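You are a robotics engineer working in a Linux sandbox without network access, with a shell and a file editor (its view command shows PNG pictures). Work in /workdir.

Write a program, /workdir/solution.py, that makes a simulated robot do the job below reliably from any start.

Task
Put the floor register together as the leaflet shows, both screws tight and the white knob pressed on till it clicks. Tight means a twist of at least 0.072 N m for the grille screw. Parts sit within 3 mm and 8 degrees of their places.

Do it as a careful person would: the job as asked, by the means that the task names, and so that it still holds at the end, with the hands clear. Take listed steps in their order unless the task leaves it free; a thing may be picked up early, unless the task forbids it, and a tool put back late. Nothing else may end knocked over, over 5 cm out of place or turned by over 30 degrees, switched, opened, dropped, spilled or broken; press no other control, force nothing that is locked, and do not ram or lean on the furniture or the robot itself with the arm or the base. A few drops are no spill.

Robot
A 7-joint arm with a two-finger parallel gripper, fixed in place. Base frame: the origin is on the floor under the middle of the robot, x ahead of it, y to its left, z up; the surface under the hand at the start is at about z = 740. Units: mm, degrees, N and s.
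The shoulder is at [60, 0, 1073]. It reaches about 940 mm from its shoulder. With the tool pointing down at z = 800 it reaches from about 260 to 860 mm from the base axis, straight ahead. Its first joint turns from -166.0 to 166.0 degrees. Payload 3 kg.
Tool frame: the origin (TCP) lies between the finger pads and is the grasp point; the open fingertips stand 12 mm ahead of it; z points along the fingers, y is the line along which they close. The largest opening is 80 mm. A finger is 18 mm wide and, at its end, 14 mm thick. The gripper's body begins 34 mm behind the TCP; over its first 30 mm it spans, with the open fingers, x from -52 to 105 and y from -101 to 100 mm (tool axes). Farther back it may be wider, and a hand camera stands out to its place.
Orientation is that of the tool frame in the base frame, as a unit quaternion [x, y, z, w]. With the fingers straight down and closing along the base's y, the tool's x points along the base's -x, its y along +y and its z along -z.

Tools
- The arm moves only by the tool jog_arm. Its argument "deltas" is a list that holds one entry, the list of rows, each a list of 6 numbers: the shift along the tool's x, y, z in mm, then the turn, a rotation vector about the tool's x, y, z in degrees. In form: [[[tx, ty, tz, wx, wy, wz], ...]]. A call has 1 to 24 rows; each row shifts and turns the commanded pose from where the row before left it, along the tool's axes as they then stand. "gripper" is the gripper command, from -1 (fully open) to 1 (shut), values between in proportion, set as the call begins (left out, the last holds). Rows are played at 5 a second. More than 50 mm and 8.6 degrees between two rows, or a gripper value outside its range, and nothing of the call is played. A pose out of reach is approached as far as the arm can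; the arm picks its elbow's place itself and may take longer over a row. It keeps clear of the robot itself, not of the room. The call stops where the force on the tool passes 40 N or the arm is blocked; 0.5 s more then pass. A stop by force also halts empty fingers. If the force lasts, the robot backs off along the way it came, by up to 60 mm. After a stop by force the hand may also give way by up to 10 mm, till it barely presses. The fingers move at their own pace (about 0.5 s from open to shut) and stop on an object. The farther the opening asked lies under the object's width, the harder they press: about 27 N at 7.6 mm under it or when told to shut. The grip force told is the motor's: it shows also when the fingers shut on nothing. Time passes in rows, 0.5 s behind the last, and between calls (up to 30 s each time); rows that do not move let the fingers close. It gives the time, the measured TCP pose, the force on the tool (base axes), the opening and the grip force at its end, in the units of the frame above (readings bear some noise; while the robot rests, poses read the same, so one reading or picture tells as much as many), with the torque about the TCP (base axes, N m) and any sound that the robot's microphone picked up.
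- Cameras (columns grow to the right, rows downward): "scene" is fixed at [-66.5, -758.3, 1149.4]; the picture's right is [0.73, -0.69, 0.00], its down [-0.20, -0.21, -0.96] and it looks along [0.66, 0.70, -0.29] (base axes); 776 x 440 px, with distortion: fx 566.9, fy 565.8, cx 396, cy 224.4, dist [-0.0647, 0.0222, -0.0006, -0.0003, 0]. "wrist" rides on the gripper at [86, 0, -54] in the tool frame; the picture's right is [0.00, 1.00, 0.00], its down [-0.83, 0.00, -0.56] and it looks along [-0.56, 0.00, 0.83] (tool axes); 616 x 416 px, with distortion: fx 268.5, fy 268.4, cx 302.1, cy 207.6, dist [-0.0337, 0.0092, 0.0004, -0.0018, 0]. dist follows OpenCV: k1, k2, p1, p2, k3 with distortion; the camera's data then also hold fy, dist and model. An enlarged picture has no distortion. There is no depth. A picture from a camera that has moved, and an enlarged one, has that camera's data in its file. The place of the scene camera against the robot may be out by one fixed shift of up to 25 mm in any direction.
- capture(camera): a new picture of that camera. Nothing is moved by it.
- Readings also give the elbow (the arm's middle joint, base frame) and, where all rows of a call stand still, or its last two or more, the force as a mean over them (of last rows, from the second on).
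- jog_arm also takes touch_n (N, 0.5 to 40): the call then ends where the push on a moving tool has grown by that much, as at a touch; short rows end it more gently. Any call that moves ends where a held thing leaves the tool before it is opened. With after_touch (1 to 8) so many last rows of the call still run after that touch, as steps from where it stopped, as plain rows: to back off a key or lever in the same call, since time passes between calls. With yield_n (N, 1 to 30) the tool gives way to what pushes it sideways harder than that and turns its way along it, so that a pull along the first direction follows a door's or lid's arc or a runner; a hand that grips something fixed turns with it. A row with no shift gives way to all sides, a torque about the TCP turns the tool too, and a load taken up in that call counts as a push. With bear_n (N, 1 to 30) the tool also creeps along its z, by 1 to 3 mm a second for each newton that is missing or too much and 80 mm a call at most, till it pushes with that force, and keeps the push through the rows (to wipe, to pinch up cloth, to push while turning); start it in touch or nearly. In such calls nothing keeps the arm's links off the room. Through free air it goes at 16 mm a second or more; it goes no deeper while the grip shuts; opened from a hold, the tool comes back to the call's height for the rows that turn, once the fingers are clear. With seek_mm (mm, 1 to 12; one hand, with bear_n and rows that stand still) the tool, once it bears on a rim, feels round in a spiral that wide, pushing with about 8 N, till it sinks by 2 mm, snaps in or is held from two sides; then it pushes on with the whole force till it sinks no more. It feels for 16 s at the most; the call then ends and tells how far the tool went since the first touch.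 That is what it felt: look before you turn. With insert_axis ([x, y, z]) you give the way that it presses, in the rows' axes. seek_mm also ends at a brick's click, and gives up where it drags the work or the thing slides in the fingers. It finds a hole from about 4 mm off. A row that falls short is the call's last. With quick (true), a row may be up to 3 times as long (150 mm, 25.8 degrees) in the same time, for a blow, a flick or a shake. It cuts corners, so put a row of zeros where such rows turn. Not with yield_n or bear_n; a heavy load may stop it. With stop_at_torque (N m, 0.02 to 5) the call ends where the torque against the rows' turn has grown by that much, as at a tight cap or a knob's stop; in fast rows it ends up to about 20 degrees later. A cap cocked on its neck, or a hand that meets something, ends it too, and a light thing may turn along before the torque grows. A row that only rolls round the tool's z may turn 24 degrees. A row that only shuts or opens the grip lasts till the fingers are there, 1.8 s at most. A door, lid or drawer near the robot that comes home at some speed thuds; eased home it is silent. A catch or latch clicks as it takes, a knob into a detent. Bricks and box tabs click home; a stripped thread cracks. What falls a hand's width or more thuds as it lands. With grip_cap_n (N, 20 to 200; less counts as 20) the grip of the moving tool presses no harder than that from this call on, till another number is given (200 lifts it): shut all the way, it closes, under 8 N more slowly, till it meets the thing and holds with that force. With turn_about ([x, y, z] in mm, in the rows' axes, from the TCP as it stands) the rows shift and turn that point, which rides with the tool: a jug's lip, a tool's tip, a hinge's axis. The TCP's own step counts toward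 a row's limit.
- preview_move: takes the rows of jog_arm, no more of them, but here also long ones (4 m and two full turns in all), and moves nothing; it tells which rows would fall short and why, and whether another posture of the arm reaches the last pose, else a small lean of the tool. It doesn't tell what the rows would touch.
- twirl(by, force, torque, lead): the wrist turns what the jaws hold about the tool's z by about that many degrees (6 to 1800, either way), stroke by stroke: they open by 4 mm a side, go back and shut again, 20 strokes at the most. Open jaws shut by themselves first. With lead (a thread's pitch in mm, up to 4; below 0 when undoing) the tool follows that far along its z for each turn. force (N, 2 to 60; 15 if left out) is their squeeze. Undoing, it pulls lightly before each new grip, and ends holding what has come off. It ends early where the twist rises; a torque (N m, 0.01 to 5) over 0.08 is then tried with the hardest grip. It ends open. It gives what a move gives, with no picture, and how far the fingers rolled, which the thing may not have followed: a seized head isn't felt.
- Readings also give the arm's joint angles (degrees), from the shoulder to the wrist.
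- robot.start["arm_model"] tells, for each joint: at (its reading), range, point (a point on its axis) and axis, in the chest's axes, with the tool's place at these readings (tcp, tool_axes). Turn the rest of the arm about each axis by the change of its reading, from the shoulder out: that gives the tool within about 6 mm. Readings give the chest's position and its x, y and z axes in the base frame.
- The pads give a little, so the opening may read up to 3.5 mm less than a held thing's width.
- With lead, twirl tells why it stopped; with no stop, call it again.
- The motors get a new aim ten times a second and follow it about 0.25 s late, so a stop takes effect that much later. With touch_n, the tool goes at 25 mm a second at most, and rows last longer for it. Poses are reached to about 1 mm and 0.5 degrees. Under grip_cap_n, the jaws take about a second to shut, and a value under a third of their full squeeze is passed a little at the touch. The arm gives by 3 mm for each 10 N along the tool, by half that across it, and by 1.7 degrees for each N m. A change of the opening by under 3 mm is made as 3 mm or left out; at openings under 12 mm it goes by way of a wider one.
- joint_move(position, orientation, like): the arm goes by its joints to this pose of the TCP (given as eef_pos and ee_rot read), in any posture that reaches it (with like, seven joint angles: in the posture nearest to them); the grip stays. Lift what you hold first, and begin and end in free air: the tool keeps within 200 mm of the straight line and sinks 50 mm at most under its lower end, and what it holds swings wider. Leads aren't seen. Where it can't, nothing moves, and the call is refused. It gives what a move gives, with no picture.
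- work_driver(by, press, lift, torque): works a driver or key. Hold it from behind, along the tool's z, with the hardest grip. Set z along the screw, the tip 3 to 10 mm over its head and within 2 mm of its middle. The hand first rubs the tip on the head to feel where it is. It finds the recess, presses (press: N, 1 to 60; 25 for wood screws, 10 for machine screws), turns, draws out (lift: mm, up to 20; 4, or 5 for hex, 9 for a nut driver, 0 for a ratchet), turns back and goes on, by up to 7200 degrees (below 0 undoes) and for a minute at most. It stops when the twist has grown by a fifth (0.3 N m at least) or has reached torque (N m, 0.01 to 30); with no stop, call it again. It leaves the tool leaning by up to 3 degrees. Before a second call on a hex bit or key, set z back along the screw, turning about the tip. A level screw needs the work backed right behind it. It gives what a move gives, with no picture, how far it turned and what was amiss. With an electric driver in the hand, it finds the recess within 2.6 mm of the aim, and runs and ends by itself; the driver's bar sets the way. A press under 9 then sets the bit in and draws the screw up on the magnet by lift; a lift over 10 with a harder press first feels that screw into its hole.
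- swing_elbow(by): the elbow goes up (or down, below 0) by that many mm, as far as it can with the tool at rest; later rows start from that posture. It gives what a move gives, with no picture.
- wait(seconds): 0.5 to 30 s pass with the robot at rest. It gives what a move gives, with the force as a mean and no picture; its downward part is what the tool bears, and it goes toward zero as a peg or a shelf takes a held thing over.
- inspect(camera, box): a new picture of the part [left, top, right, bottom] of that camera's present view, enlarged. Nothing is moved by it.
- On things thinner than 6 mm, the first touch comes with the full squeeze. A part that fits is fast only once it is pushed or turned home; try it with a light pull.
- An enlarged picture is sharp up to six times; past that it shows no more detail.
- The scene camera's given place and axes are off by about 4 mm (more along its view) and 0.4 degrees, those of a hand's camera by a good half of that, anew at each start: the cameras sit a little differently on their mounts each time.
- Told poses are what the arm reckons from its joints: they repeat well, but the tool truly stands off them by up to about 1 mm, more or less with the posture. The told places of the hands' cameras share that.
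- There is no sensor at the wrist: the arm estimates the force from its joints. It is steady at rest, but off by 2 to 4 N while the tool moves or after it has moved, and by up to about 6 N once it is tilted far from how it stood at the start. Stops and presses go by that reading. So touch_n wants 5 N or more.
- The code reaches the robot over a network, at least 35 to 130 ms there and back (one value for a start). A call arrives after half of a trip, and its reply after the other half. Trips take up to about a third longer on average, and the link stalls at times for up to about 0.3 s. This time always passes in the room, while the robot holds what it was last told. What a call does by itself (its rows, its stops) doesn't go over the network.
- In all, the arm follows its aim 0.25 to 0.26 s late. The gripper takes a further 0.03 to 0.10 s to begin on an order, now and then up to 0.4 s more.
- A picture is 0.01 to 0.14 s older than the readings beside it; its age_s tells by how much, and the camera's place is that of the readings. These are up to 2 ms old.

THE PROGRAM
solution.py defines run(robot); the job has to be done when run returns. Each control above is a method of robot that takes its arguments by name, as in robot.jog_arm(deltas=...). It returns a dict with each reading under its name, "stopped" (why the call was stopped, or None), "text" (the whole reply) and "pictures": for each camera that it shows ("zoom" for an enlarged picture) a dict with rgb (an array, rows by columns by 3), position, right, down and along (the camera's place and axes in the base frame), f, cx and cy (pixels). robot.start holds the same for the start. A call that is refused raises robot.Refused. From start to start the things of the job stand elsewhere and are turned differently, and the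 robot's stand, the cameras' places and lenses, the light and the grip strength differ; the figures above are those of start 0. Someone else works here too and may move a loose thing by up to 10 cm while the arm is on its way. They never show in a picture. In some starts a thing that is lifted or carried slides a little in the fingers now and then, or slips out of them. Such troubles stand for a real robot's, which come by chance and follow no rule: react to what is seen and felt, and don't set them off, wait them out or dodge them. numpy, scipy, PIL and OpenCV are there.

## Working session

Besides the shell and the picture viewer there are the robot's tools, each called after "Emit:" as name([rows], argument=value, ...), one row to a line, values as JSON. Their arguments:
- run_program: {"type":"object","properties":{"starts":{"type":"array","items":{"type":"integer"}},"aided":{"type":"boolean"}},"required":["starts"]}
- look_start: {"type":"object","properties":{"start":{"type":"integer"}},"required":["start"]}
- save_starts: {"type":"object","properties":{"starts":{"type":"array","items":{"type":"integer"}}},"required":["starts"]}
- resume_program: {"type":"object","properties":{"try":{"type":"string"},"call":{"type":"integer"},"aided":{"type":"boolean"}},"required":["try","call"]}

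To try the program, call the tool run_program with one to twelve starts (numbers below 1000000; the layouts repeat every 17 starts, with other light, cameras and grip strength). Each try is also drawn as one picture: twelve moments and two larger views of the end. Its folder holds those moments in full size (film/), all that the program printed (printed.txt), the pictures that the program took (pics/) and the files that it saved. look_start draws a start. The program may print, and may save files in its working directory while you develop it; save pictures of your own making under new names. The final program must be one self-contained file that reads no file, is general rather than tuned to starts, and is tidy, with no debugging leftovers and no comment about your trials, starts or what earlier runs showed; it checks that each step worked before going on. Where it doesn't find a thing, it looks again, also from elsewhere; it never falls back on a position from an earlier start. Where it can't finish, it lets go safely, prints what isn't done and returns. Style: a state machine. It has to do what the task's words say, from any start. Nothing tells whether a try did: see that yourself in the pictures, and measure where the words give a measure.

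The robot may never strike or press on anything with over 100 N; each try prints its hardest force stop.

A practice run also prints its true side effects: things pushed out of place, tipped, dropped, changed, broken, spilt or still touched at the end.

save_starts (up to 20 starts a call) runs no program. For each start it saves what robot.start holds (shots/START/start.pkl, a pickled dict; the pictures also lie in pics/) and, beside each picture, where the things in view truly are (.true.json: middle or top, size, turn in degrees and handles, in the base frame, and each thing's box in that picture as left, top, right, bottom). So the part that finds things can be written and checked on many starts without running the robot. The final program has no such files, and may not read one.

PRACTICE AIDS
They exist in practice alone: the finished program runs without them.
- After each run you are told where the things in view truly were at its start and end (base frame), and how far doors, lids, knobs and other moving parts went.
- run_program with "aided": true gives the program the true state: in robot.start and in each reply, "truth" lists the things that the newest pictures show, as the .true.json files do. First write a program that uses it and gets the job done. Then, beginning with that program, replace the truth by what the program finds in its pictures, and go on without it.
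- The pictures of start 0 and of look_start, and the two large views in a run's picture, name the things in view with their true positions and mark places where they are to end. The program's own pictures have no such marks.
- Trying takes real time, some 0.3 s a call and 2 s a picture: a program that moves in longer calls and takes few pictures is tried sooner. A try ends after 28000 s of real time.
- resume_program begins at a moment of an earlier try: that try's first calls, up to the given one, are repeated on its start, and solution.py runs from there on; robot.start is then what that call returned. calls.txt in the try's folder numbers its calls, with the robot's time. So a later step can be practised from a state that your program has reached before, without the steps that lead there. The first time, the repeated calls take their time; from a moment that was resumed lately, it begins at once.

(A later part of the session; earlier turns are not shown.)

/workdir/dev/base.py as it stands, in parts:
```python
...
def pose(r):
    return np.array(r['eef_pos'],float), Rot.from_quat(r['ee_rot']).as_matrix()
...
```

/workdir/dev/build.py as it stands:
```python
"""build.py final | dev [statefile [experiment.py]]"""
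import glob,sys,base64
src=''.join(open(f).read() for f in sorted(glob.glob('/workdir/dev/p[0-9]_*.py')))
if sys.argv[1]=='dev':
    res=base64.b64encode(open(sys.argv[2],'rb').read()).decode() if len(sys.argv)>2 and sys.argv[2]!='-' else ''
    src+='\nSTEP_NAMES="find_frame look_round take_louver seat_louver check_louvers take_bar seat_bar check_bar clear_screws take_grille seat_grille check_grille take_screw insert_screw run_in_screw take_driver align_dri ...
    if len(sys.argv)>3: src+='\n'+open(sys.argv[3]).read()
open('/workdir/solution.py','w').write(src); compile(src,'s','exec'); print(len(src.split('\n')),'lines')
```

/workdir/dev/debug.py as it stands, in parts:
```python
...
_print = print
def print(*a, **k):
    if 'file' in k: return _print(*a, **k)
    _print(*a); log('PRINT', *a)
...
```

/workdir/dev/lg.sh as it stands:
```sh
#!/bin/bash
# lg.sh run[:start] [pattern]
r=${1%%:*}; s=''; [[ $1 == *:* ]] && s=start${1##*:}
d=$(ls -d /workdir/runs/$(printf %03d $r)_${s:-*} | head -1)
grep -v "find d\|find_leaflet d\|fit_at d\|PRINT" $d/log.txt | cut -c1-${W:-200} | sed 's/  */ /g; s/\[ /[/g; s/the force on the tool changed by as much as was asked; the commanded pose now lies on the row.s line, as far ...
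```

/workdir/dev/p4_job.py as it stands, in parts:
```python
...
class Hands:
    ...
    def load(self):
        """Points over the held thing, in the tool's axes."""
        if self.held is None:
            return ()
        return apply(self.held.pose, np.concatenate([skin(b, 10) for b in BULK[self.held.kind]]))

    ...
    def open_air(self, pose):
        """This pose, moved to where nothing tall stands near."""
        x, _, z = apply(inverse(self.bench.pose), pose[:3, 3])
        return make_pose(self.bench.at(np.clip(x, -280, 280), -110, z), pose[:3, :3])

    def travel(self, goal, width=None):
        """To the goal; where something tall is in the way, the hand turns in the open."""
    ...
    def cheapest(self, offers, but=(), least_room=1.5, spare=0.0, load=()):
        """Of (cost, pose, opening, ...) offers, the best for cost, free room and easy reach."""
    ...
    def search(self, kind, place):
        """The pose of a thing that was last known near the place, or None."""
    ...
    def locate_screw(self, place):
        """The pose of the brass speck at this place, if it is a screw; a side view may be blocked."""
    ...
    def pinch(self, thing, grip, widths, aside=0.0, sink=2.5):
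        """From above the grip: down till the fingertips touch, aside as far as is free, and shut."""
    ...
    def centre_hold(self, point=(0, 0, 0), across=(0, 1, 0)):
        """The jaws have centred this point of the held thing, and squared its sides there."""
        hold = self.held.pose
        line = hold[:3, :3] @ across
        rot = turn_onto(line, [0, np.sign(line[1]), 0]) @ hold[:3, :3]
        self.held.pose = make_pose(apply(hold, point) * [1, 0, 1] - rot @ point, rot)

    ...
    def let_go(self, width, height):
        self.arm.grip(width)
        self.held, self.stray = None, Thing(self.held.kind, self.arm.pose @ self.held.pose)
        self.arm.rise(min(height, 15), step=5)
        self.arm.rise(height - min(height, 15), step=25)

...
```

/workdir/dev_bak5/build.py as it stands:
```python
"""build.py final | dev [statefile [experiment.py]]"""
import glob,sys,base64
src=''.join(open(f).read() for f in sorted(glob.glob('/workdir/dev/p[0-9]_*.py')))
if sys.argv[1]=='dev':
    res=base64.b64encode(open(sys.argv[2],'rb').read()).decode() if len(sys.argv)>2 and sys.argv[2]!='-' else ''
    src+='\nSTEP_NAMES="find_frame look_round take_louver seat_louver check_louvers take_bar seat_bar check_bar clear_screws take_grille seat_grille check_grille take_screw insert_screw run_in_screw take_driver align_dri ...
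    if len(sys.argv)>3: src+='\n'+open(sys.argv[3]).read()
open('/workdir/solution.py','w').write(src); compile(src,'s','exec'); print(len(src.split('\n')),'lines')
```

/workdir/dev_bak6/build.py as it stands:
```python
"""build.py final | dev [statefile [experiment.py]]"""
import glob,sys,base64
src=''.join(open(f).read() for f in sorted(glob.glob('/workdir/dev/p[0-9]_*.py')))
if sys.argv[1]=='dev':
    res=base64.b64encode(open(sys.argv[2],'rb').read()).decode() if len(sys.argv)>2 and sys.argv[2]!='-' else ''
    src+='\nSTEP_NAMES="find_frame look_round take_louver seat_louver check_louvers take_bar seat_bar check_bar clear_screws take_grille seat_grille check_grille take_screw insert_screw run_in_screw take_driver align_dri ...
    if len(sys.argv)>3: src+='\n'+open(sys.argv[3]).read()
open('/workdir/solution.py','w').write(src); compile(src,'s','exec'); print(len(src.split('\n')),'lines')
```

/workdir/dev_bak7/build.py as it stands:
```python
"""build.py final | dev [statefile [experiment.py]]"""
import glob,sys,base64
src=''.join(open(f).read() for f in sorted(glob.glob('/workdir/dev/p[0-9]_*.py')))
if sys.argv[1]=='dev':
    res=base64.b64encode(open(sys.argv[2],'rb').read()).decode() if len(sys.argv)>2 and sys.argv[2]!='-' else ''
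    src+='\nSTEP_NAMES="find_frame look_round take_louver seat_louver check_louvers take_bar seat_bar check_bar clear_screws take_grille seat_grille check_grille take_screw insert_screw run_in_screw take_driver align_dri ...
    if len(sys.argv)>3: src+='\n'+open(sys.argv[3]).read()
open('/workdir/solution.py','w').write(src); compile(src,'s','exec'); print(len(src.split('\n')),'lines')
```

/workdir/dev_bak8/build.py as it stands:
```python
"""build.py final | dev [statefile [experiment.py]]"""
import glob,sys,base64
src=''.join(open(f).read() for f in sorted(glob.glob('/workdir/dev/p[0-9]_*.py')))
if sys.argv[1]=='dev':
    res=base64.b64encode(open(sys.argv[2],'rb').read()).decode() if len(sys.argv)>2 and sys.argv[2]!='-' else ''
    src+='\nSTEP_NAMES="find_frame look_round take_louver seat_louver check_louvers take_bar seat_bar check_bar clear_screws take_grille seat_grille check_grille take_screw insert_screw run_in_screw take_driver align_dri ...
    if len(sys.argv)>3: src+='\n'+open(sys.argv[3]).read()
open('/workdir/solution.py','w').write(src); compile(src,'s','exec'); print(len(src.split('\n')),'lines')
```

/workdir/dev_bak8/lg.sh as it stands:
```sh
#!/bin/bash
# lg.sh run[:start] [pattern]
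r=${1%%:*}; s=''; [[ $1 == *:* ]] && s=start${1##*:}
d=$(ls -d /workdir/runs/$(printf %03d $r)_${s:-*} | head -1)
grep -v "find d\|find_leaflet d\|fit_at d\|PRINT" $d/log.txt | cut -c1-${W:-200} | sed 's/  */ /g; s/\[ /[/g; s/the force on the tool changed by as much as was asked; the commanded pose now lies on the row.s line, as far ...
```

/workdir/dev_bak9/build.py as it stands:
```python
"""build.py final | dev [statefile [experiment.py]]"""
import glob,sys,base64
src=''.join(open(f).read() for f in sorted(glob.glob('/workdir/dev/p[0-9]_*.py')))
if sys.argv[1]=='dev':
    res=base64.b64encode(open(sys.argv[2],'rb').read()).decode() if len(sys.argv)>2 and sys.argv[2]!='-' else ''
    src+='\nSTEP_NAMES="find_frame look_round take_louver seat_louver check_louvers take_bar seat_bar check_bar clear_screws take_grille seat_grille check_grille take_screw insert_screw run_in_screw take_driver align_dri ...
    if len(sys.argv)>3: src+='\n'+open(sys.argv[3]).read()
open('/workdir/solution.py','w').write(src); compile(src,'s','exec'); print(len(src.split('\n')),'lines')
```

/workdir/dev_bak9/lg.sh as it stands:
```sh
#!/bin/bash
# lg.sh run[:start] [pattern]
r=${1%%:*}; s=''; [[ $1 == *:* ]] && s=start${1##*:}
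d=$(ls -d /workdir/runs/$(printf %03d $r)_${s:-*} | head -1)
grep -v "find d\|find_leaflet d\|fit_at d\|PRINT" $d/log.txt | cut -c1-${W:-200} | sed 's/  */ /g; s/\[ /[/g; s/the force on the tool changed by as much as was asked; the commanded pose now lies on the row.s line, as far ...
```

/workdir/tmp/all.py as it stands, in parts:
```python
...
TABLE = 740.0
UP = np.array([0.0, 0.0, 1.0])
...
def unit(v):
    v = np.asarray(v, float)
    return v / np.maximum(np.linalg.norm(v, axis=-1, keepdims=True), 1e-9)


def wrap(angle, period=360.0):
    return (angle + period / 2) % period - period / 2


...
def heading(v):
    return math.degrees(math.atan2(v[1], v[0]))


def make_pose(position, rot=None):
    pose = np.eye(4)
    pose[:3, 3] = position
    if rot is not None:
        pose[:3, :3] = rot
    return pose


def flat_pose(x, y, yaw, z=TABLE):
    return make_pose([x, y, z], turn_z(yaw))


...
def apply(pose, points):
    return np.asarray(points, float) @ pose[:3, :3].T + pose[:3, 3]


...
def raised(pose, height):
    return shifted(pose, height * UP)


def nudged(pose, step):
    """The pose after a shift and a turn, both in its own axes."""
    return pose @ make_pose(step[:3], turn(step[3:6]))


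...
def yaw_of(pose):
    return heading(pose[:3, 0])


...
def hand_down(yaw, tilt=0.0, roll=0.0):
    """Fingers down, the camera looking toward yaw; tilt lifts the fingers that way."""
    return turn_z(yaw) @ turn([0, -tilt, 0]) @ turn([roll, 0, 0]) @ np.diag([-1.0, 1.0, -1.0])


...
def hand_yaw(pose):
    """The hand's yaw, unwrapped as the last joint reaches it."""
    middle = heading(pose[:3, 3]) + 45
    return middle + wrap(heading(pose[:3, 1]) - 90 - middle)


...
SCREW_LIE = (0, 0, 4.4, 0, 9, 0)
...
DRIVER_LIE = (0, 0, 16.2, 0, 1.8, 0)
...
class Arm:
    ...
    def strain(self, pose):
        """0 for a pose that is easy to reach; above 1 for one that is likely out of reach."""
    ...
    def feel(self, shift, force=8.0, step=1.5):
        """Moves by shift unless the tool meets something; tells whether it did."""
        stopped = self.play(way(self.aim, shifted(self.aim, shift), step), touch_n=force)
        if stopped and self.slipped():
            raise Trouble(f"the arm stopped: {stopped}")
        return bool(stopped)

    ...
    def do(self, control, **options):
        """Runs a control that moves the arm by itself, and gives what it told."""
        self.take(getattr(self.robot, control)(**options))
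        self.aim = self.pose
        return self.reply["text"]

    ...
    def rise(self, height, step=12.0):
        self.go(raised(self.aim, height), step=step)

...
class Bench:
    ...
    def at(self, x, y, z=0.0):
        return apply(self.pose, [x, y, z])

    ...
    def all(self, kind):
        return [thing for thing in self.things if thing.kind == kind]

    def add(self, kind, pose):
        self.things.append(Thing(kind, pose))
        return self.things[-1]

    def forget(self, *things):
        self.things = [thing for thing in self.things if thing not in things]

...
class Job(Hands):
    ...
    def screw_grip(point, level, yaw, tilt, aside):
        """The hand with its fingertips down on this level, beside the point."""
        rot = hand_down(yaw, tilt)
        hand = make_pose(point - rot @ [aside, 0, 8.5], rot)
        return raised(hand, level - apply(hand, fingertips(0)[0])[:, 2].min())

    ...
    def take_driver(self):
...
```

```bash
cd /workdir && ls runs/060_start211/state8[4-7]*.pkl; cat dev/t.py; cat > dev/x1.py <<'E'
def experiment(job):
    arm=job.arm
    _print('j', arm.reply['joint angles'], 'pose', arm.pose[:3,3], arm.pose[:3,2], 'strain', arm.strain(arm.pose), 'yaw', hand_yaw(arm.pose))
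    try: job.take_driver()
    except Trouble as e: _print(e); _print(arm.reply['text'][:900])
    _print('j', arm.reply['joint angles'], 'pose', arm.pose[:3,3], arm.pose[:3,2], 'strain', arm.strain(arm.pose), 'yaw', hand_yaw(arm.pose))
    try: arm.rise(50, step=6)
    except Trouble as e: _print(e); _print(arm.reply['text'][:900])
    try:
        _print(arm.do('swing_elbow', by=400)[:700])
        arm.rise(50, step=6)
    except Exception as e: _print(e)
    _print('j', arm.reply['joint angles'], 'pose', arm.pose[:3,3])
E
python3 dev/build.py dev runs/060_start211/state860.pkl dev/x1.py
```

```text
runs/060_start211/state860.pkl
runs/060_start211/state870.pkl
"""offline harness"""
import pickle,glob,json,os,sys,time
import numpy as np
np.set_printoptions(precision=2,suppress=True,linewidth=170)
open('/workdir/tmp/all.py','w').write(''.join(open(_f).read() for _f in sorted(glob.glob('/workdir/dev/p[0-9]_*.py')))); exec(compile(open('/workdir/tmp/all.py').read(),'/workdir/tmp/all.py','exec'))
def told_cam(c): return make_pose(c['position'],Rotation.from_matrix(np.stack([c['right'],c['down'],c['along']],1)).as_matrix())
def data(s):
    d=pickle.load(open(f'/workdir/runs/019_start{s}/data.pkl','rb'))
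    for l in d['log']:
        l['shot']=dict(l['cam'],rgb=cv2.imdecode(l['jpg'],1)); l['hand']=make_pose(l['eef'],Rotation.from_quat(l['rot']).as_matrix())
    return d
def loadshot(f):
    c=json.load(open(f.replace('.png','.json'))); c['rgb']=cv2.imread(f)[:,:,::-1].copy(); return c
def draw(pic,rgb,shape,pose,im=None,col=(0,255,0),sc=1,hiders=()):
    if im is None: im=cv2.resize(rgb[:,:,::-1],None,fx=sc,fy=sc,interpolation=cv2.INTER_CUBIC)
    for tone,pts,px,n in shape.outline(pic,pose,list(hiders)):
        for p in (px+.5)*sc-.5: im[int(round(p[1])),int(round(p[0]))]=col
    return im
def sheet(ims,cols,f='/workdir/tmp/a.png',sc=1,flip=True):
    h=max(i.shape[0] for i in ims);w=max(i.shape[1] for i in ims)
    M=np.zeros(((len(ims)+cols-1)//cols*h,cols*w,3),np.uint8)
    for k,i in enumerate(ims): M[k//cols*h:k//cols*h+i.shape[0],k%cols*w:k%cols*w+i.shape[1]]=i[::-1,::-1] if flip else i
    cv2.imwrite(f,M if sc==1 else cv2.resize(M,None,fx=sc,fy=sc,interpolation=cv2.INTER_AREA))
def fp(p): return np.r_[p[:3,3],yaw_of(p)]
def calibrate(shot,mount,width):
    tips=Shape(*[('dark',apply(inverse(mount),t)) for t in fingertips(width)],sharp=lambda p:(lambda q:(abs(q[:,1])<width/2+8)&(q[:,2]>-6))(apply(mount,p)))
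    p=Picture(shot,np.eye(4)); f=fit_shape(tips,[p],np.eye(4),(3,3,4,0,0,.3),3,slack=.25)
    return mount@inverse(f.pose),f,p,tips
def prep(s):
    d=data(s); L=d['log']; M0=inverse(L[0]['hand'])@told_cam(L[0]['cam'])
    l=[l for l in L if l['tag']=='tile'][0]; M,f,_,_=calibrate(l['shot'],M0,l['width'])
    F=[t for t in d['truth'] if t['name']=='register frame'][0]; F0=flat_pose(*F['centre'][:2],F['yaw'])
    for l in L: l['pic']=Picture(l['shot'],l['hand']@M,hiders=[apply(l['hand'],c) for c in finger_solids(l['width'])])
    p=L[1]['pic']; g=apply(F0,np.stack(np.meshgrid(np.arange(-450,450,10.),np.arange(-250,100,10.),[0]),-1).reshape(-1,3)); px=p.project(g); px=px[p.shows(px)]
    tint=[float(np.median(sample(h,px))) for h in p.hues()]
    for l in L: l['pic'].tint=tint
    d['F']=F0; d['M']=M; d['tag']=lambda t:[l for l in L if l['tag']==t]; d['T']=lambda n:[t for t in d['truth'] if t['name']==n]
    return d
NOM=make_pose([86,0,-54],np.array([[0,1,0],[-.8273,0,-.5618],[-.5618,0,.8273]]).T)
class Unkeep(pickle.Unpickler):
    def persistent_load(s, p): return vars(s).setdefault('things', {}).setdefault(p[0], Thing(p[1], np.array(p[2])))
def state(f):
    S=Unkeep(open(f,'rb')).load()
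    if S['bench'] is None: return None
    job=Job.__new__(Job); vars(job).update(mishaps=[],fitted={},heads={},stray=None,chance=np.random.default_rng(0)); vars(job).update(S['st']); job.bench=Bench(S['bench'][0])
    if S.get('new'): job.bench.things=S['bench'][1]
    else:
        vars(job).pop('empty_slots',None); job.bench.things=[Thing(*t) for t in S['bench'][1]]; job.held=S['held'] and Thing(*S['held'])
    job.arm=Arm.__new__(Arm); job.arm.aim=job.arm.pose=S['aim']; job.arm.shoulder=S['shoulder']; job.arm.width=30; job.arm.caution=1.0
    job.camera=Camera.__new__(Camera); vars(job.camera).update(S['cam']); return job
def pic(job,f,w):
    c=loadshot(f); hand=told_cam(c)@inverse(NOM); return Picture(c,hand@job.camera.mount,job.camera.tint,[apply(hand,q) for q in finger_solids(w)])
def show(job): print([(t.kind,*apply(inverse(job.bench.pose),t.place)[:2].round().astype(int).tolist(),round(wrap(yaw_of(t.pose)-yaw_of(job.bench.pose)))) for t in job.bench.things[2:]])
_fit=fit_shape
def verbose():
    global fit_shape
    def fit_shape(shape,pictures,guess,*a,**k):
        f=_fit(shape,pictures,guess,*a,**k); print('  fit',next((k for k,v in globals().items() if v is shape),'?'),offset(guess,f.pose),round(f.score,2),f.count,fp(f.pose)); return f
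def takes(run):
    run=glob.glob(f'/workdir/runs/{run:03d}_*')[0] if isinstance(run,int) else run
    T=pickle.load(open(run+'/takes.pkl','rb')); out=[]
    files=[f for f in sorted(glob.glob(run+'/pics/*.png'),key=lambda f:int(os.path.basename(f).split('_')[0])) if 'scene' not in f and not os.path.basename(f).startswith('000')]
    for t,f in zip(T,files[-len(T):]):
        c=loadshot(f); p=Picture(c,t['pose'],t['tint'],t['hiders']); p.rgb=c['rgb']; p.file=f
        for k in ('call','hand','width','mount','who','step'): setattr(p,k,t[k])
        out.append(p)
    return out
def truth(start):
    seen={}
    for f in glob.glob(f'/workdir/shots/{start%17}/pics/*.true.json'):
        j=json.load(open(f)); j=j if isinstance(j,list) else j.get('things',j)
        for t in j: seen[(t['name'],tuple(np.round(t.get('centre',t.get('top')))))]=t
    return list(seen.values())
def tone_im(p,name): return np.dstack([np.clip(p.tone(name)*160+60,0,255).astype(np.uint8)]*3)
def measure(make,x0,cases,spread=FLAT,reach=3,rounds=4,slack=.4,prior=2.0,hiders=()):
    """cases: (pictures, pose). Alternates pose fits and a joint linear step on the dimensions."""
    x=np.array(x0,float); poses=[c[1] for c in cases]; free=np.flatnonzero(spread); n=len(x)
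    for r in range(rounds):
        shape=make(*x); H=np.eye(n)/prior**2; g=(np.array(x0)-x)/prior**2; scores=[]
        for i,(pics,_) in enumerate(cases):
            f=_fit(shape,pics,poses[i],spread,reach,hiders,slack); poses[i]=pose=f.pose; scores.append(round(f.score,2)); J=[];R=[];W=[]
            for p in pics:
                sc=p.pixels_per_mm(apply(pose,shape.middle)); placed=shape.placed(pose)
                idx=[k for k,(t,_) in enumerate(shape.solids) if t]
                for tone,pts,px,nm in shape.outline(p,pose,list(hiders)):
                    k=min(idx,key=lambda k:np.abs(depth_in(p.hull(placed[k])[0],p.flatten(apply(pose,pts)))).mean())
                    gaps,falls=find_edges(p.tone(tone),px,nm,max(2,1.5*sc),1.5); fl=p.flatten(apply(pose,pts)); d0=depth_in(p.hull(placed[k])[0],fl)
                    cols=[(depth_in(p.hull(make(*(x+.05*np.eye(n)[j])).placed(pose)[k])[0],fl)-d0)*p.focal[0]/.05/sc for j in range(n)]
                    cols+=[((p.project(apply(nudged(pose,.01*np.eye(6)[j]),pts))-px)*nm).sum(1)*100/sc for j in free]
                    J.append(np.stack(cols,1)); R.append(gaps/sc); W.append(np.clip(falls/.3-.2,0,1)/(1+(gaps/sc/.8)**2)**2)
            J,R,W=map(np.concatenate,(J,R,W)); A=(J.T*W)@J; b=J.T@(W*R); D=np.linalg.inv(A[n:,n:]+np.diag(np.array(spread,float)[free]**-2))
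            H+=A[:n,:n]-A[:n,n:]@D@A[n:,:n]; g+=b[:n]-A[:n,n:]@D@b[n:]
        x+=np.linalg.solve(H,g); print(r,x,scores)
    return x,poses
def collected():
    out=[]
    for d in sorted(glob.glob('/workdir/runs/04[23]_start*')):
        s=int(d.split('start')[1])
        if s==124: continue
        job=state(sorted(glob.glob(d+'/state*.pkl'),key=lambda f:int(f.split('state')[1][:-4]))[-1]) if len(glob.glob(d+'/state*.pkl'))>1 else None
        out.append((s,d))
    return out
def lastjob(d): return state(sorted(glob.glob(d+'/state*.pkl'),key=lambda f:int(f.split('state')[1][:-4]))[-1])
ALL={}
def things(s):
    if not ALL:
        for k in range(17): ALL[k]=truth(k)
        for f in glob.glob('/workdir/runs/04[23]_start*/truth.pkl'): ALL[int(f.split('start')[1].split('/')[0])%17]+=pickle.load(open(f,'rb'))
        for k in range(17):
            try: ALL[k]+=pickle.load(open(f'/workdir/runs/019_start{k}/data.pkl','rb'))['truth']
            except Exception: pass
            u=[]
            for t in ALL[k]:
                if 'centre' in t and not any(v['name']==t['name'] and np.linalg.norm(np.subtract(v['centre'],t['centre']))<15 for v in u): u.append(t)
            ALL[k]=u
    return ALL[s%17]
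def before(d,call):
    n=max(k for k in (int(os.path.basename(f)[5:-4]) for f in glob.glob(d+'/state*.pkl')) if k<call)
    return n,state(f'{d}/state{n}.pkl')
def rundirs(*rs): return [d for r in rs for d in sorted(glob.glob(f'/workdir/runs/{r:03d}_start*'))]
def searches(run,kind):
    """(dir, call, job, last three pictures, logged result)"""
    import re
    for d in rundirs(run):
        T=None
        for l in open(d+'/log.txt'):
            if ' SEARCH '+kind in l:
                c=int(l[1:].split()[0]); T=T or takes(d); n,job=before(d,c)
                yield d[-3:],c,job,[p for p in T if n<p.call<=c],re.sub(r'array|\s+',' ',l.split('->')[1])[:110]
2835 lines
```

Emit:
resume_program(try="060_start211", call=860)

```text
start 211: the program ran to its end; ended at 1757 s after 7 calls; force stops 0; side effects: none; picture: runs/061_start211/film.png
truly, at the start (base frame, mm): louver middle [291.0, 545.0, 750.0], turned 159.0 degrees; louver middle [161.0, 532.0, 750.0], turned -41.0 degrees; louver middle [128.0, 431.0, 750.0], turned 47.0 degrees; louver middle [92.0, 662.0, 750.0], turned 69.0 degrees; louver middle [429.0, 620.0, 750.0], turned -129.0 degrees; louver middle [340.0, 780.0, 750.0], turned 145.0 degrees; louver middle [183.0, 777.0, 750.0], turned 2.0 degrees; tie bar middle [758.0, 226.0, 772.0], turned -44.0 degrees; floor grille middle [401.0, 282.0, 745.0], turned -50.0 degrees; grille screw middle [744.0, 69.0, 743.0], turned -136.0 degrees; slide knob middle [818.0, 266.0, 749.0], turned -124.0 degrees; register frame middle [491.0, 421.0, 768.0], turned -45.0 degrees
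truly, at the end (base frame, mm): louver middle [551.0, 361.0, 762.0], turned -45.0 degrees; louver middle [433.0, 480.0, 762.0], turned -45.0 degrees; louver middle [522.0, 391.0, 762.0], turned -45.0 degrees; tie bar middle [492.0, 420.0, 786.0], turned 135.0 degrees; floor grille middle [491.0, 421.0, 795.0], turned -45.0 degrees; grille screw middle [607.0, 305.0, 796.0], turned -58.0 degrees; slide knob middle [818.0, 266.0, 749.0], turned -124.0 degrees; cross screwdriver middle [558.0, 98.0, 755.0], turned -179.0 degrees; screw block middle [658.0, 178.0, 749.0], turned -45.0 degrees; slotted block middle [758.0, 226.0, 749.0], turned -44.0 degrees; register frame middle [492.0, 420.0, 768.0], turned -45.0 degrees
j [47.3, 34.0, -43.1, 106.2, -161.8, -32.8, 88.3] pose [581.4  76.8 896.6] [ 0.3  -0.16 -0.94] strain 0.0 yaw 91.74492788197698
the arm did not reach its pose
time_s: 1754.2
eef_pos: [580.7, 77.2, 897.8]
ee_rot: [-0.688, 0.704, -0.168, 0.055]
ft_force: [-1.3, 0.2, 0.1]
torque: [0.04, 0.04, -0.14]
grip_width: 49.8
finger_force: 0.0
joint angles: [48.3, 34.1, -44.1, 106.5, -161.6, -32.7, 89.9]
elbow: [252.8, 131.0, 1301.8]
out of reach, approached as far as the arm can: row 2 (row 2: joint 5, 6 at its end (1 is at the shoulder); short by 3.0 mm and 5.0 degrees)
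joints allow a turn about the tool's z of: [30.0, -300.0]
chest position: [0.0, 0.0, 1073.1]
chest axes: [[1.0, 0.0, 0.0], [0.0, 1.0, 0.0], [0.0, 0.0, 1.0]]
j [48.3, 34.1, -44.1, 106.5, -161.6, -32.7, 89.9] pose [580.7  77.2 897.8] [ 0.31 -0.16 -0.94] strain 0.0 yaw 90.17648913963514
the arm did not reach its pose
time_s: 1755.2
eef_pos: [579.4, 76.9, 905.3]
ee_rot: [-0.687, 0.704, -0.17, 0.058]
ft_force: [-1.2, 0.0, -1.0]
torque: [0.11, -0.03, -0.29]
grip_width: 49.8
finger_force: 0.1
joint angles: [49.2, 33.0, -45.0, 107.1, -162.0, -32.7, 90.1]
elbow: [248.8, 128.9, 1306.1]
out of reach, approached as far as the arm can: row 2 (row 2: joint 5, 6 at its end (1 is at the shoulder); short by 4.0 mm and 1.0 degrees)
joints allow a turn about the tool's z of: [30.0, -300.0]
chest position: [0.0, 0.0, 1073.1]
chest axes: [[1.0, 0.0, 0.0], [0.0, 1.0, 0.0], [0.0, 0.0, 1.0]]
time_s: 1756.0
eef_pos: [579.5, 76.9, 905.2]
ee_rot: [-0.687, 0.704, -0.17, 0.058]
ft_force: [-1.2, 0.0, -1.0]
torque: [0.12, -0.04, -0.29]
grip_width: 49.8
finger_force: 0.0
joint angles: [49.2, 33.0, -45.0, 107.0, -162.0, -32.7, 90.1]
elbow: [248.8, 128.9, 1306.1]
out of reach, approached as far as the arm can: row 1
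chest position: [0.0, 0.0, 1073.1]
chest axes: [[1.0, 0.0, 0.0], [0.0, 1.0, 0.0], [0.0, 0.0, 1.0]]
the arm did not reach its pose
j [50.0, 32.1, -45.8, 107.6, -162.3, -32.7, 90.2] pose [578.2  76.3 911.8]
calls 867 pics 1 sim 1757s real 3s cpu 2s
```

```bash
cd /workdir && python3 - <<'E'
import pickle
s=pickle.load(open('/workdir/shots/0/start.pkl','rb'))
m=s['arm_model']
for k,v in m.items(): print(k,v)
E
grep -h "settle" runs/06*/log.txt runs/05[1-3]*/log.txt | sed 's/.* j //' | tr -d '[]' | python3 -c "
import sys,numpy as np
J=np.array([[float(x) for x in l.split()] for l in sys.stdin]); print(len(J)); print(np.percentile(J,[0,0.5,5,50,95,99.5,100],axis=0))"
cat > dev/x1.py <<'E'
def experiment(job):
    arm=job.arm
    def st(): _print('j', arm.reply['joint angles'], 'pose', arm.pose[:3,3], arm.pose[:3,2], 'strain', arm.strain(arm.pose), 'yaw', hand_yaw(arm.pose), arm.reply['time_s'])
    st()
    place=job.open_air(raised(arm.aim, 260 - arm.height))[:3,3]
    for goal in (arm.pose, make_pose(place, hand_down(heading(place)+45))):
        try:
            _print(arm.do('joint_move', position=goal[:3,3].tolist(), orientation=Rotation.from_matrix(goal[:3,:3]).as_quat().tolist(), like=[heading(place),10,0,115,0,55,-45])[:900])
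        except Exception as e: _print('ERR',e)
        st()
E
python3 dev/build.py dev runs/060_start211/state860.pkl dev/x1.py
```

```text
at [2.72, -14.4, -13.6, 136.77, -3.97, 57.31, -8.29]
range [[-164.0, 164.0], [-99.0, 99.0], [-164.0, 164.0], [6.0, 174.0], [-164.0, 164.0], [-33.0, 179.0], [-209.0, 119.0]]
point [[60.0, 0.0, 0.0], [60.0, 0.0, 0.0], [-18.5, -3.7, 306.1], [60.0, -19.4, 326.0], [422.9, -78.2, 187.9], [422.9, -78.2, 187.9], [510.0, -90.9, 80.9]]
axis [[0.0, 0.0, 1.0], [-0.0474, 0.9989, 0.0], [-0.2485, -0.0118, 0.9686], [0.1814, 0.9817, 0.0585], [0.8328, -0.1217, -0.5401], [0.1447, 0.9895, 0.0002], [0.0, 0.0003, -1.0]]
slides [False, False, False, False, False, False, False]
tcp [510.0, -90.9, -19.1]
tool_axes [[-1.0, 0.0005, 0.0], [0.0005, 1.0, 0.0003], [0.0, 0.0003, -1.0]]
1535
[[-141.    -87.   -163.     39.   -148.    -30.   -193.  ]
 [-118.    -65.   -136.99   45.67 -119.33  -10.66 -166.33]
 [ -51.     -5.    -60.     75.    -57.3    11.   -124.  ]
 [  15.     28.     -3.    128.     -1.     32.    -56.  ]
 [  84.     64.     38.3   150.3    55.     64.     66.  ]
 [ 139.     79.33  128.    166.     89.66   84.65  102.  ]
 [ 162.     86.    139.    169.    111.    104.    119.  ]]
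2832 lines
```

Emit:
resume_program(try="060_start211", call=860)

```text
start 211: the program ran to its end; ended at 1757 s after 2 calls; force stops 0; side effects: none; picture: runs/062_start211/film.png
truly, at the start (base frame, mm): louver middle [291.0, 545.0, 750.0], turned 159.0 degrees; louver middle [161.0, 532.0, 750.0], turned -41.0 degrees; louver middle [128.0, 431.0, 750.0], turned 47.0 degrees; louver middle [92.0, 662.0, 750.0], turned 69.0 degrees; louver middle [429.0, 620.0, 750.0], turned -129.0 degrees; louver middle [340.0, 780.0, 750.0], turned 145.0 degrees; louver middle [183.0, 777.0, 750.0], turned 2.0 degrees; tie bar middle [758.0, 226.0, 772.0], turned -44.0 degrees; floor grille middle [401.0, 282.0, 745.0], turned -50.0 degrees; grille screw middle [744.0, 69.0, 743.0], turned -136.0 degrees; slide knob middle [818.0, 266.0, 749.0], turned -124.0 degrees; register frame middle [491.0, 421.0, 768.0], turned -45.0 degrees
truly, at the end (base frame, mm): louver middle [463.0, 450.0, 762.0], turned -45.0 degrees; louver middle [403.0, 509.0, 762.0], turned -45.0 degrees; louver middle [551.0, 361.0, 762.0], turned -45.0 degrees; louver middle [581.0, 331.0, 762.0], turned -45.0 degrees; louver middle [433.0, 480.0, 762.0], turned -45.0 degrees; louver middle [522.0, 391.0, 762.0], turned -45.0 degrees; louver middle [492.0, 420.0, 762.0], turned -45.0 degrees; tie bar middle [492.0, 420.0, 786.0], turned 135.0 degrees; floor grille middle [491.0, 421.0, 795.0], turned -45.0 degrees; grille screw middle [376.0, 535.0, 796.0], turned -94.0 degrees; grille screw middle [607.0, 305.0, 796.0], turned -58.0 degrees; slide knob middle [818.0, 266.0, 749.0], turned -124.0 degrees; cross screwdriver middle [558.0, 98.0, 755.0], turned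 -179.0 degrees; screw block middle [658.0, 178.0, 749.0], turned -45.0 degrees; slotted block middle [758.0, 226.0, 749.0], turned -44.0 degrees; register frame middle [492.0, 420.0, 768.0], turned -45.0 degrees
j [47.3, 34.0, -43.1, 106.2, -161.8, -32.8, 88.3] pose [581.2  76.7 896.6] [ 0.31 -0.16 -0.94] strain 0.0 yaw 91.73922622291002 1750.7
time_s: 1754.7
eef_pos: [581.3, 76.9, 896.8]
ee_rot: [0.697, -0.696, 0.167, -0.053]
ft_force: [0.2, -0.3, 0.8]
torque: [-0.01, 0.08, -0.09]
grip_width: 79.8
finger_force: 0.1
joint angles: [10.6, 9.5, -3.7, 140.2, -38.8, 17.0, -47.0]
elbow: [192.1, 18.9, 1370.9]
chest position: [0.0, 0.0, 1073.1]
chest axes: [[1.0, 0.0, 0.0], [0.0, 1.0, 0.0], [0.0, 0.0, 1.0]]
j [10.6, 9.5, -3.7, 140.2, -38.8, 17.0, -47.0] pose [581.3  76.9 896.8] [ 0.31 -0.16 -0.94] strain 0.0 yaw 91.59198508398582 1754.7
time_s: 1756.5
eef_pos: [611.6, 145.3, 999.9]
ee_rot: [-0.488, 0.873, 0.001, 0.0]
ft_force: [-1.9, -0.8, 0.4]
torque: [0.05, 0.03, -0.21]
grip_width: 79.8
finger_force: 0.1
joint angles: [10.7, 8.3, 4.1, 119.0, -0.5, 52.8, -43.3]
elbow: [184.0, 29.1, 1373.9]
chest position: [0.0, 0.0, 1073.1]
chest axes: [[1.0, 0.0, 0.0], [0.0, 1.0, 0.0], [0.0, 0.0, 1.0]]
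j [10.7, 8.3, 4.1, 119.0, -0.5, 52.8, -43.3] pose [611.6 145.3 999.9] [-0.  0. -1.] strain 0.0 yaw 58.40972945827469 1756.5
calls 862 pics 0 sim 1756s real 4s cpu 1s
```

```bash
cd /workdir && cat > dev/x1.py <<'E'
def experiment(job):
    arm=job.arm; place=job.bench.at(422,-52,6)
    pose=job.locate_screw(place)
    def lay(pose):
        screw=job.bench.add('screw',nudged(flat_pose(*pose[:2,3],yaw_of(pose)),SCREW_LIE))
        yaw=min((yaw_of(pose)+k for k in (0,180)),key=lambda y:arm.strain(job.screw_grip(screw.place,TABLE,y,0,0)))
        grip=job.screw_grip(screw.place,TABLE,yaw,0,0); job.travel(raised(grip,45),18); job.pinch(screw,grip,(2,22)); job.centre_hold(); arm.rise(20)
        h=arm.pose.copy(); h[:2,3]=job.bench.at(230,-170)[:2]; job.travel(h); arm.feel(-24*UP,6); job.let_go(18,40); job.stray=None
        return job.locate_screw(job.bench.at(230,-170,6))
    job.bench.forget(*job.bench.all('driver'))
    job.bench.add('driver',nudged(flat_pose(*job.bench.at(259,-227)[:2],yaw_of(job.bench.pose)+16),DRIVER_LIE))
    for way,angle in [(w,a) for a in (37,25,50,18,62,31) for w in 'ABC']:
        if pose is None:
            pose=job.search('screw',place)
            if pose is None: _print('lost'); return
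        screw=job.bench.add('screw',nudged(flat_pose(*pose[:2,3],yaw_of(pose)),SCREW_LIE)); axis=unit(screw.pose[:3,0]*[1,1,0])
        offers=[]
        for yaw in [heading(axis)+90+s*angle+k for s in (1,-1) for k in (0,180)]:
            R=hand_down(yaw); along=abs(R[:,1]@axis)
            if way=='A': point=screw.place+8*axis; opening=18+12*along
            else:
                point=screw.place-R[:,0]*np.sign(R[:,0]@axis)*(2 if way=='B' else 4.5)+R[:,1]*(R[:,1]@axis)*7; opening=18+14*along
            offers.append((0,job.screw_grip(point,TABLE,yaw,0,0),opening))
        plan=job.cheapest(offers,[screw],1.5,spare=6)
        if plan is None: _print('no plan'); return
        _,grip,opening=plan
        job.travel(raised(grip,45),opening)
        try: job.pinch(screw,grip,(2,24)); w=arm.width; arm.rise(12,step=4); w2=arm.width; arm.feel(-14*UP,6); job.let_go(opening,40)
        except Trouble as e: w=w2=str(e)[:30]; job.held=None; arm.aim=arm.pose; arm.rise(40)
        job.stray=None; place=apply(screw.pose,[6.5,0,0]); pose=job.locate_screw(place)
        if pose is None: pose=job.search('screw',place)
        _print(way,angle,'w',w,w2,'moved',None if pose is None else (round(np.linalg.norm(pose[:3,3]-screw.place)),round(wrap(yaw_of(pose)-yaw_of(screw.pose)))))
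E
python3 dev/build.py dev runs/060_start219/state239.pkl dev/x1.py; W=170 dev/lg.sh 60:214 | awk '/STEP take_knob/{f=1} f' | grep -v "jog_arm.*touch" | head -40
```

```text
2854 lines
[594 1321s] STEP take_knob
[594 1321s] TROUBLE take_knob the knob does not stand handy
[596 1326s] STEP find_stray
[610 1346s] locate_knob [351.12 201.23 9.5 ] -> (array([350.14, 210.07, -1.38]), array([0., 0., 1.]))
[610 1346s] SEARCH knob [351.82 206.01 0. ] -> (array([350.14, 210.07, -1.38]), 'x', array([-0., 1., 0.]), 'z', array([0., 0., 1.])) []
[610 1346s] STEP take_stray
[612 1350s] TROUBLE take_stray the arm did not reach its pose
[616 1359s] STEP find_stray
[630 1380s] locate_knob [350.38 201.57 9.5 ] -> (array([350.52, 209.85, -1.19]), array([0., 0., 1.]))
[630 1380s] SEARCH knob [350.14 210.07 0. ] -> (array([350.52, 209.85, -1.19]), 'x', array([-0., 1., 0.]), 'z', array([0., 0., 1.])) []
[630 1380s] STEP take_stray
[632 1384s] TROUBLE take_stray the arm did not reach its pose
[636 1392s] STEP find_stray
[650 1415s] locate_knob [350.76 202.29 9.5 ] -> (array([350.26, 209.86, -1.4 ]), array([0., 0., 1.]))
[650 1415s] SEARCH knob [350.52 209.85 0. ] -> (array([350.26, 209.86, -1.4 ]), 'x', array([-0., 1., 0.]), 'z', array([0., 0., 1.])) []
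[650 1415s] STEP take_stray
[654 1426s] feel [-0. -0. -36.] False h 28.8 aim [0.51 -0.11 -0.39] F [0.5, 0.3, -1.0]
[655 1427s] settle 1 miss [0.53 -0.21 -0.19 -0.02 0.18 0.01] aim [0.53 -0.21 -0.19] j [-42. 63. 28. 72. -14. 52. -94.]
[656 1430s] feel [-0. -0. -14.] False h 14.8 aim [1.18 -0.61 -0.56] F [0.4, -0.9, -1.2]
[657 1431s] grip 0 -> 19.2 25.2
[658 1434s] STEP lay_stray
[661 1443s] feel [-0. -0. -17.] False h 21.8 aim [0.56 0.3 -1.21] F [0.3, 0.2, 0.0]
[662 1446s] feel [-0. -0. -16.] True h 14.9 aim [0. 0. 0.] F [-0.5, 0.7, -1.0]
[663 1447s] grip 31.2 -> 31.2 0.0
[665 1450s] STEP find_stray
[678 1473s] locate_knob [437.76 96.69 9.5 ] -> (array([439.69, 100.12, -1.21]), array([0., 0., 1.]))
[678 1473s] SEARCH knob [438.84 100.55 0.2 ] -> (array([439.69, 100.12, -1.21]), 'x', array([-0., 1., 0.]), 'z', array([0., 0., 1.])) []
[678 1473s] STEP take_knob
[681 1479s] fit#107 KNOB refit d [-1.07 0.16 0. 0. 0. 0. ] score 0.93 n 107 at [642.82 -340.83 740. ] 0.0
[683 1484s] feel [-0. -0. -62.] False h 17.9 aim [-0.3 -0.27 -1.1 ] F [-0.4, 0.6, -0.8]
[684 1485s] settle 1 miss [0.01 -0.75 -0.6 -0.08 0.35 0.05] aim [0.01 -0.75 -0.6 ] j [-37. 49. 8. 95. -10. 37. -12.]
[685 1486s] grip 0 -> 19.2 25.1
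[686 1488s] STEP set_knob_on
[691 1498s] fit#108 ? check_hold[0.99, 0.99, 0.99, 0.1] d [0.17 -0.07 0.17 0. -0.27 -0. ] score 0.99 n 72 at [543.36 99.32 831.17] 90.0
[691 1498s] held knob [-0.07 -0.07 15.23] x [-57.3 -0. -0.27] y [-0. 57.3 0. ]
[691 1498s] fit#109 STEM_END set_knob_on[0.72, 0.72, 0.7, 0.7, 0.7] d [-1.16 -0.45 0. 0. 0. 0. ] score 0.72 n 43 at [544.23 97.07 759. ] -90.1
[693 1500s] settle 2 miss [-0.07 0.15 -0.03 -0.16 -0.06 0.12] aim [0.38 -1.21 -1.55] j [-29. 21. 37. 137. -28. 28. -58.]
[694 1504s] feel [-0. -0. -15.] True h 79.4 aim [0. 0. 0.] F [-1.1, 0.1, 0.2]
[694 1504s] knob [0.59 -0.38 -7.83]
[695 1505s] grip 36 -> 36.0 0.1
```

Emit:
resume_program(try="060_start219", call=239)

```text
start 219: the program ran to its end; ended at 530 s after 63 calls; force stops 0; side effects: none; picture: runs/063_start219/film.png
truly, at the start (base frame, mm): louver middle [343.0, 277.0, 750.0], turned -112.0 degrees; louver middle [397.0, 375.0, 750.0], turned -73.0 degrees; louver middle [421.0, 493.0, 750.0], turned -73.0 degrees; louver middle [360.0, 566.0, 750.0], turned -87.0 degrees; louver middle [654.0, 243.0, 750.0], turned -19.0 degrees; louver middle [495.0, 291.0, 750.0], turned -92.0 degrees; louver middle [594.0, 405.0, 750.0], turned -17.0 degrees; tie bar middle [582.0, -346.0, 772.0], turned -90.0 degrees; floor grille middle [369.0, 45.0, 745.0], turned -87.0 degrees; grille screw middle [485.0, -373.0, 743.0], turned -105.0 degrees; grille screw middle [645.0, -88.0, 743.0], turned 174.0 degrees; slide knob middle [749.0, -312.0, 749.0], turned -167.0 degrees; register frame middle [545.0, 50.0, 768.0], turned -90.0 degrees; leaflet middle [809.0, 9.0, 873.0], turned -90.0 degrees; screw block middle [490.0, -240.0, 749.0],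 turned -90.0 degrees
truly, at the end (base frame, mm): louver middle [545.0, 50.0, 762.0], turned -90.0 degrees; louver middle [545.0, 8.0, 762.0], turned -90.0 degrees; louver middle [544.0, 176.0, 762.0], turned -90.0 degrees; louver middle [545.0, 134.0, 762.0], turned -90.0 degrees; louver middle [544.0, 92.0, 762.0], turned -90.0 degrees; tie bar middle [544.0, 50.0, 786.0], turned 90.0 degrees; floor grille middle [369.0, 45.0, 745.0], turned -87.0 degrees; grille screw middle [536.0, -438.0, 743.0], turned -99.0 degrees; slide knob middle [749.0, -312.0, 749.0], turned -167.0 degrees; slotted block middle [581.0, -346.0, 749.0], turned -89.0 degrees; screw block middle [490.0, -240.0, 749.0], turned -90.0 degrees; cross screwdriver middle [337.0, -284.0, 755.0], turned -74.0 degrees
A 37 w the fingers missed the screw the fingers missed the screw moved (71, 171)
B 37 w 8.2 8.2 moved (6, -29)
C 37 w 8.0 8.0 moved (6, 16)
no plan
calls 302 pics 10 sim 530s real 77s cpu 3s
```

```bash
cd /workdir && python3 - <<'E'
s=open('dev/x1.py').read()
s=s.replace("job.bench.at(230,-170)[:2]","job.bench.at(430,-95)[:2]").replace("job.bench.at(230,-170,6)","job.bench.at(430,-95,6)")
s=s.replace("for a in (37,25,50,18,62,31) for w in 'ABC']:","for a in (25,50,18,62,31,43,12,72,21) for w in 'BC']+[('A',12),('A',18),('A',25)]:")
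s=s.replace("        screw=job.bench.add('screw',nudged(flat_pose(*pose[:2,3],yaw_of(pose)),SCREW_LIE)); axis","        if np.linalg.norm(pose[:3,3]-job.bench.at(430,-95))>25: pose=lay(pose)\n        screw=job.bench.add('screw',nudged(flat_pose(*pose[:2,3],yaw_of(pose)),SCREW_LIE)); axis")
s=s.replace("_print('no plan'); return","_print('no plan',way,angle); job.bench.forget(screw); continue")
open('dev/x1.py','w').write(s)
E
python3 dev/build.py dev runs/060_start219/state239.pkl dev/x1.py; grep -h "SURVEY" runs/060_start214/log.txt | cut -c1-80; grep -c . runs/060_start214/log.txt; ls runs/060_start214/film
```

```text
2855 lines
[19 25s] SURVEY [('leaflet', 85, 110, 1), ('grille', 14, -146, 0), ('tie bar', 3
396
00_0s.png
01_46s.png
02_103s.png
03_145s.png
04_229s.png
05_318s.png
06_488s.png
07_722s.png
08_921s.png
09_1078s.png
10_1350s.png
11_1523s.png
```

Emit:
resume_program(try="060_start219", call=239)

```text
start 219: the program ran to its end; ended at 1218 s after 425 calls; force stops 0; side effects: none; picture: runs/064_start219/film.png
truly, at the start (base frame, mm): louver middle [343.0, 277.0, 750.0], turned -112.0 degrees; louver middle [397.0, 375.0, 750.0], turned -73.0 degrees; louver middle [421.0, 493.0, 750.0], turned -73.0 degrees; louver middle [360.0, 566.0, 750.0], turned -87.0 degrees; louver middle [654.0, 243.0, 750.0], turned -19.0 degrees; louver middle [495.0, 291.0, 750.0], turned -92.0 degrees; louver middle [594.0, 405.0, 750.0], turned -17.0 degrees; tie bar middle [582.0, -346.0, 772.0], turned -90.0 degrees; floor grille middle [369.0, 45.0, 745.0], turned -87.0 degrees; grille screw middle [485.0, -373.0, 743.0], turned -105.0 degrees; grille screw middle [645.0, -88.0, 743.0], turned 174.0 degrees; slide knob middle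 [749.0, -312.0, 749.0], turned -167.0 degrees; register frame middle [545.0, 50.0, 768.0], turned -90.0 degrees; leaflet middle [809.0, 9.0, 873.0], turned -90.0 degrees; screw block middle [490.0, -240.0, 749.0], turned -90.0 degrees
truly, at the end (base frame, mm): louver middle [544.0, 176.0, 762.0], turned -90.0 degrees; louver middle [545.0, 134.0, 762.0], turned -90.0 degrees; louver middle [544.0, 92.0, 762.0], turned -90.0 degrees; tie bar middle [544.0, 50.0, 786.0], turned 90.0 degrees; floor grille middle [369.0, 45.0, 745.0], turned -87.0 degrees; grille screw middle [460.0, -392.0, 743.0], turned -19.0 degrees; grille screw middle [645.0, -88.0, 743.0], turned 174.0 degrees; slide knob middle [749.0, -312.0, 749.0], turned -167.0 degrees; slotted block middle [581.0, -346.0, 749.0], turned -89.0 degrees; screw block middle [490.0, -240.0, 749.0], turned -90.0 degrees; cross screwdriver middle [337.0, -284.0, 755.0], turned -74.0 degrees
B 25 w 18.9 18.9 moved (1, 0)
C 25 w 7.8 7.8 moved (6, -26)
B 50 w 7.8 7.8 moved (5, -36)
C 50 w 8.2 8.2 moved (4, -9)
B 18 w 19.3 19.3 moved (1, -1)
C 18 w 19.3 19.3 moved (2, 1)
B 62 w 8.2 8.2 moved (5, -16)
C 62 w 8.2 8.2 moved (3, -5)
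B 31 w 8.2 8.2 moved (6, -32)
C 31 w 8.0 8.0 moved (6, -26)
B 43 w 8.2 8.2 moved (6, -27)
C 43 w 8.2 8.2 moved (9, -27)
B 12 w 19.1 19.1 moved (2, 0)
C 12 w 19.1 19.1 moved (1, 0)
B 72 w 7.8 7.8 moved (3, -8)
C 72 w 8.0 8.0 moved (2, -8)
B 21 w 18.7 18.7 moved (1, 0)
C 21 w 8.0 8.0 moved (8, -41)
A 12 w 19.3 19.3 moved (1, 0)
A 18 w 19.3 19.3 moved (2, 1)
A 25 w 18.9 7.8 moved (8, -70)
calls 664 pics 48 sim 1218s real 522s cpu 12s
```

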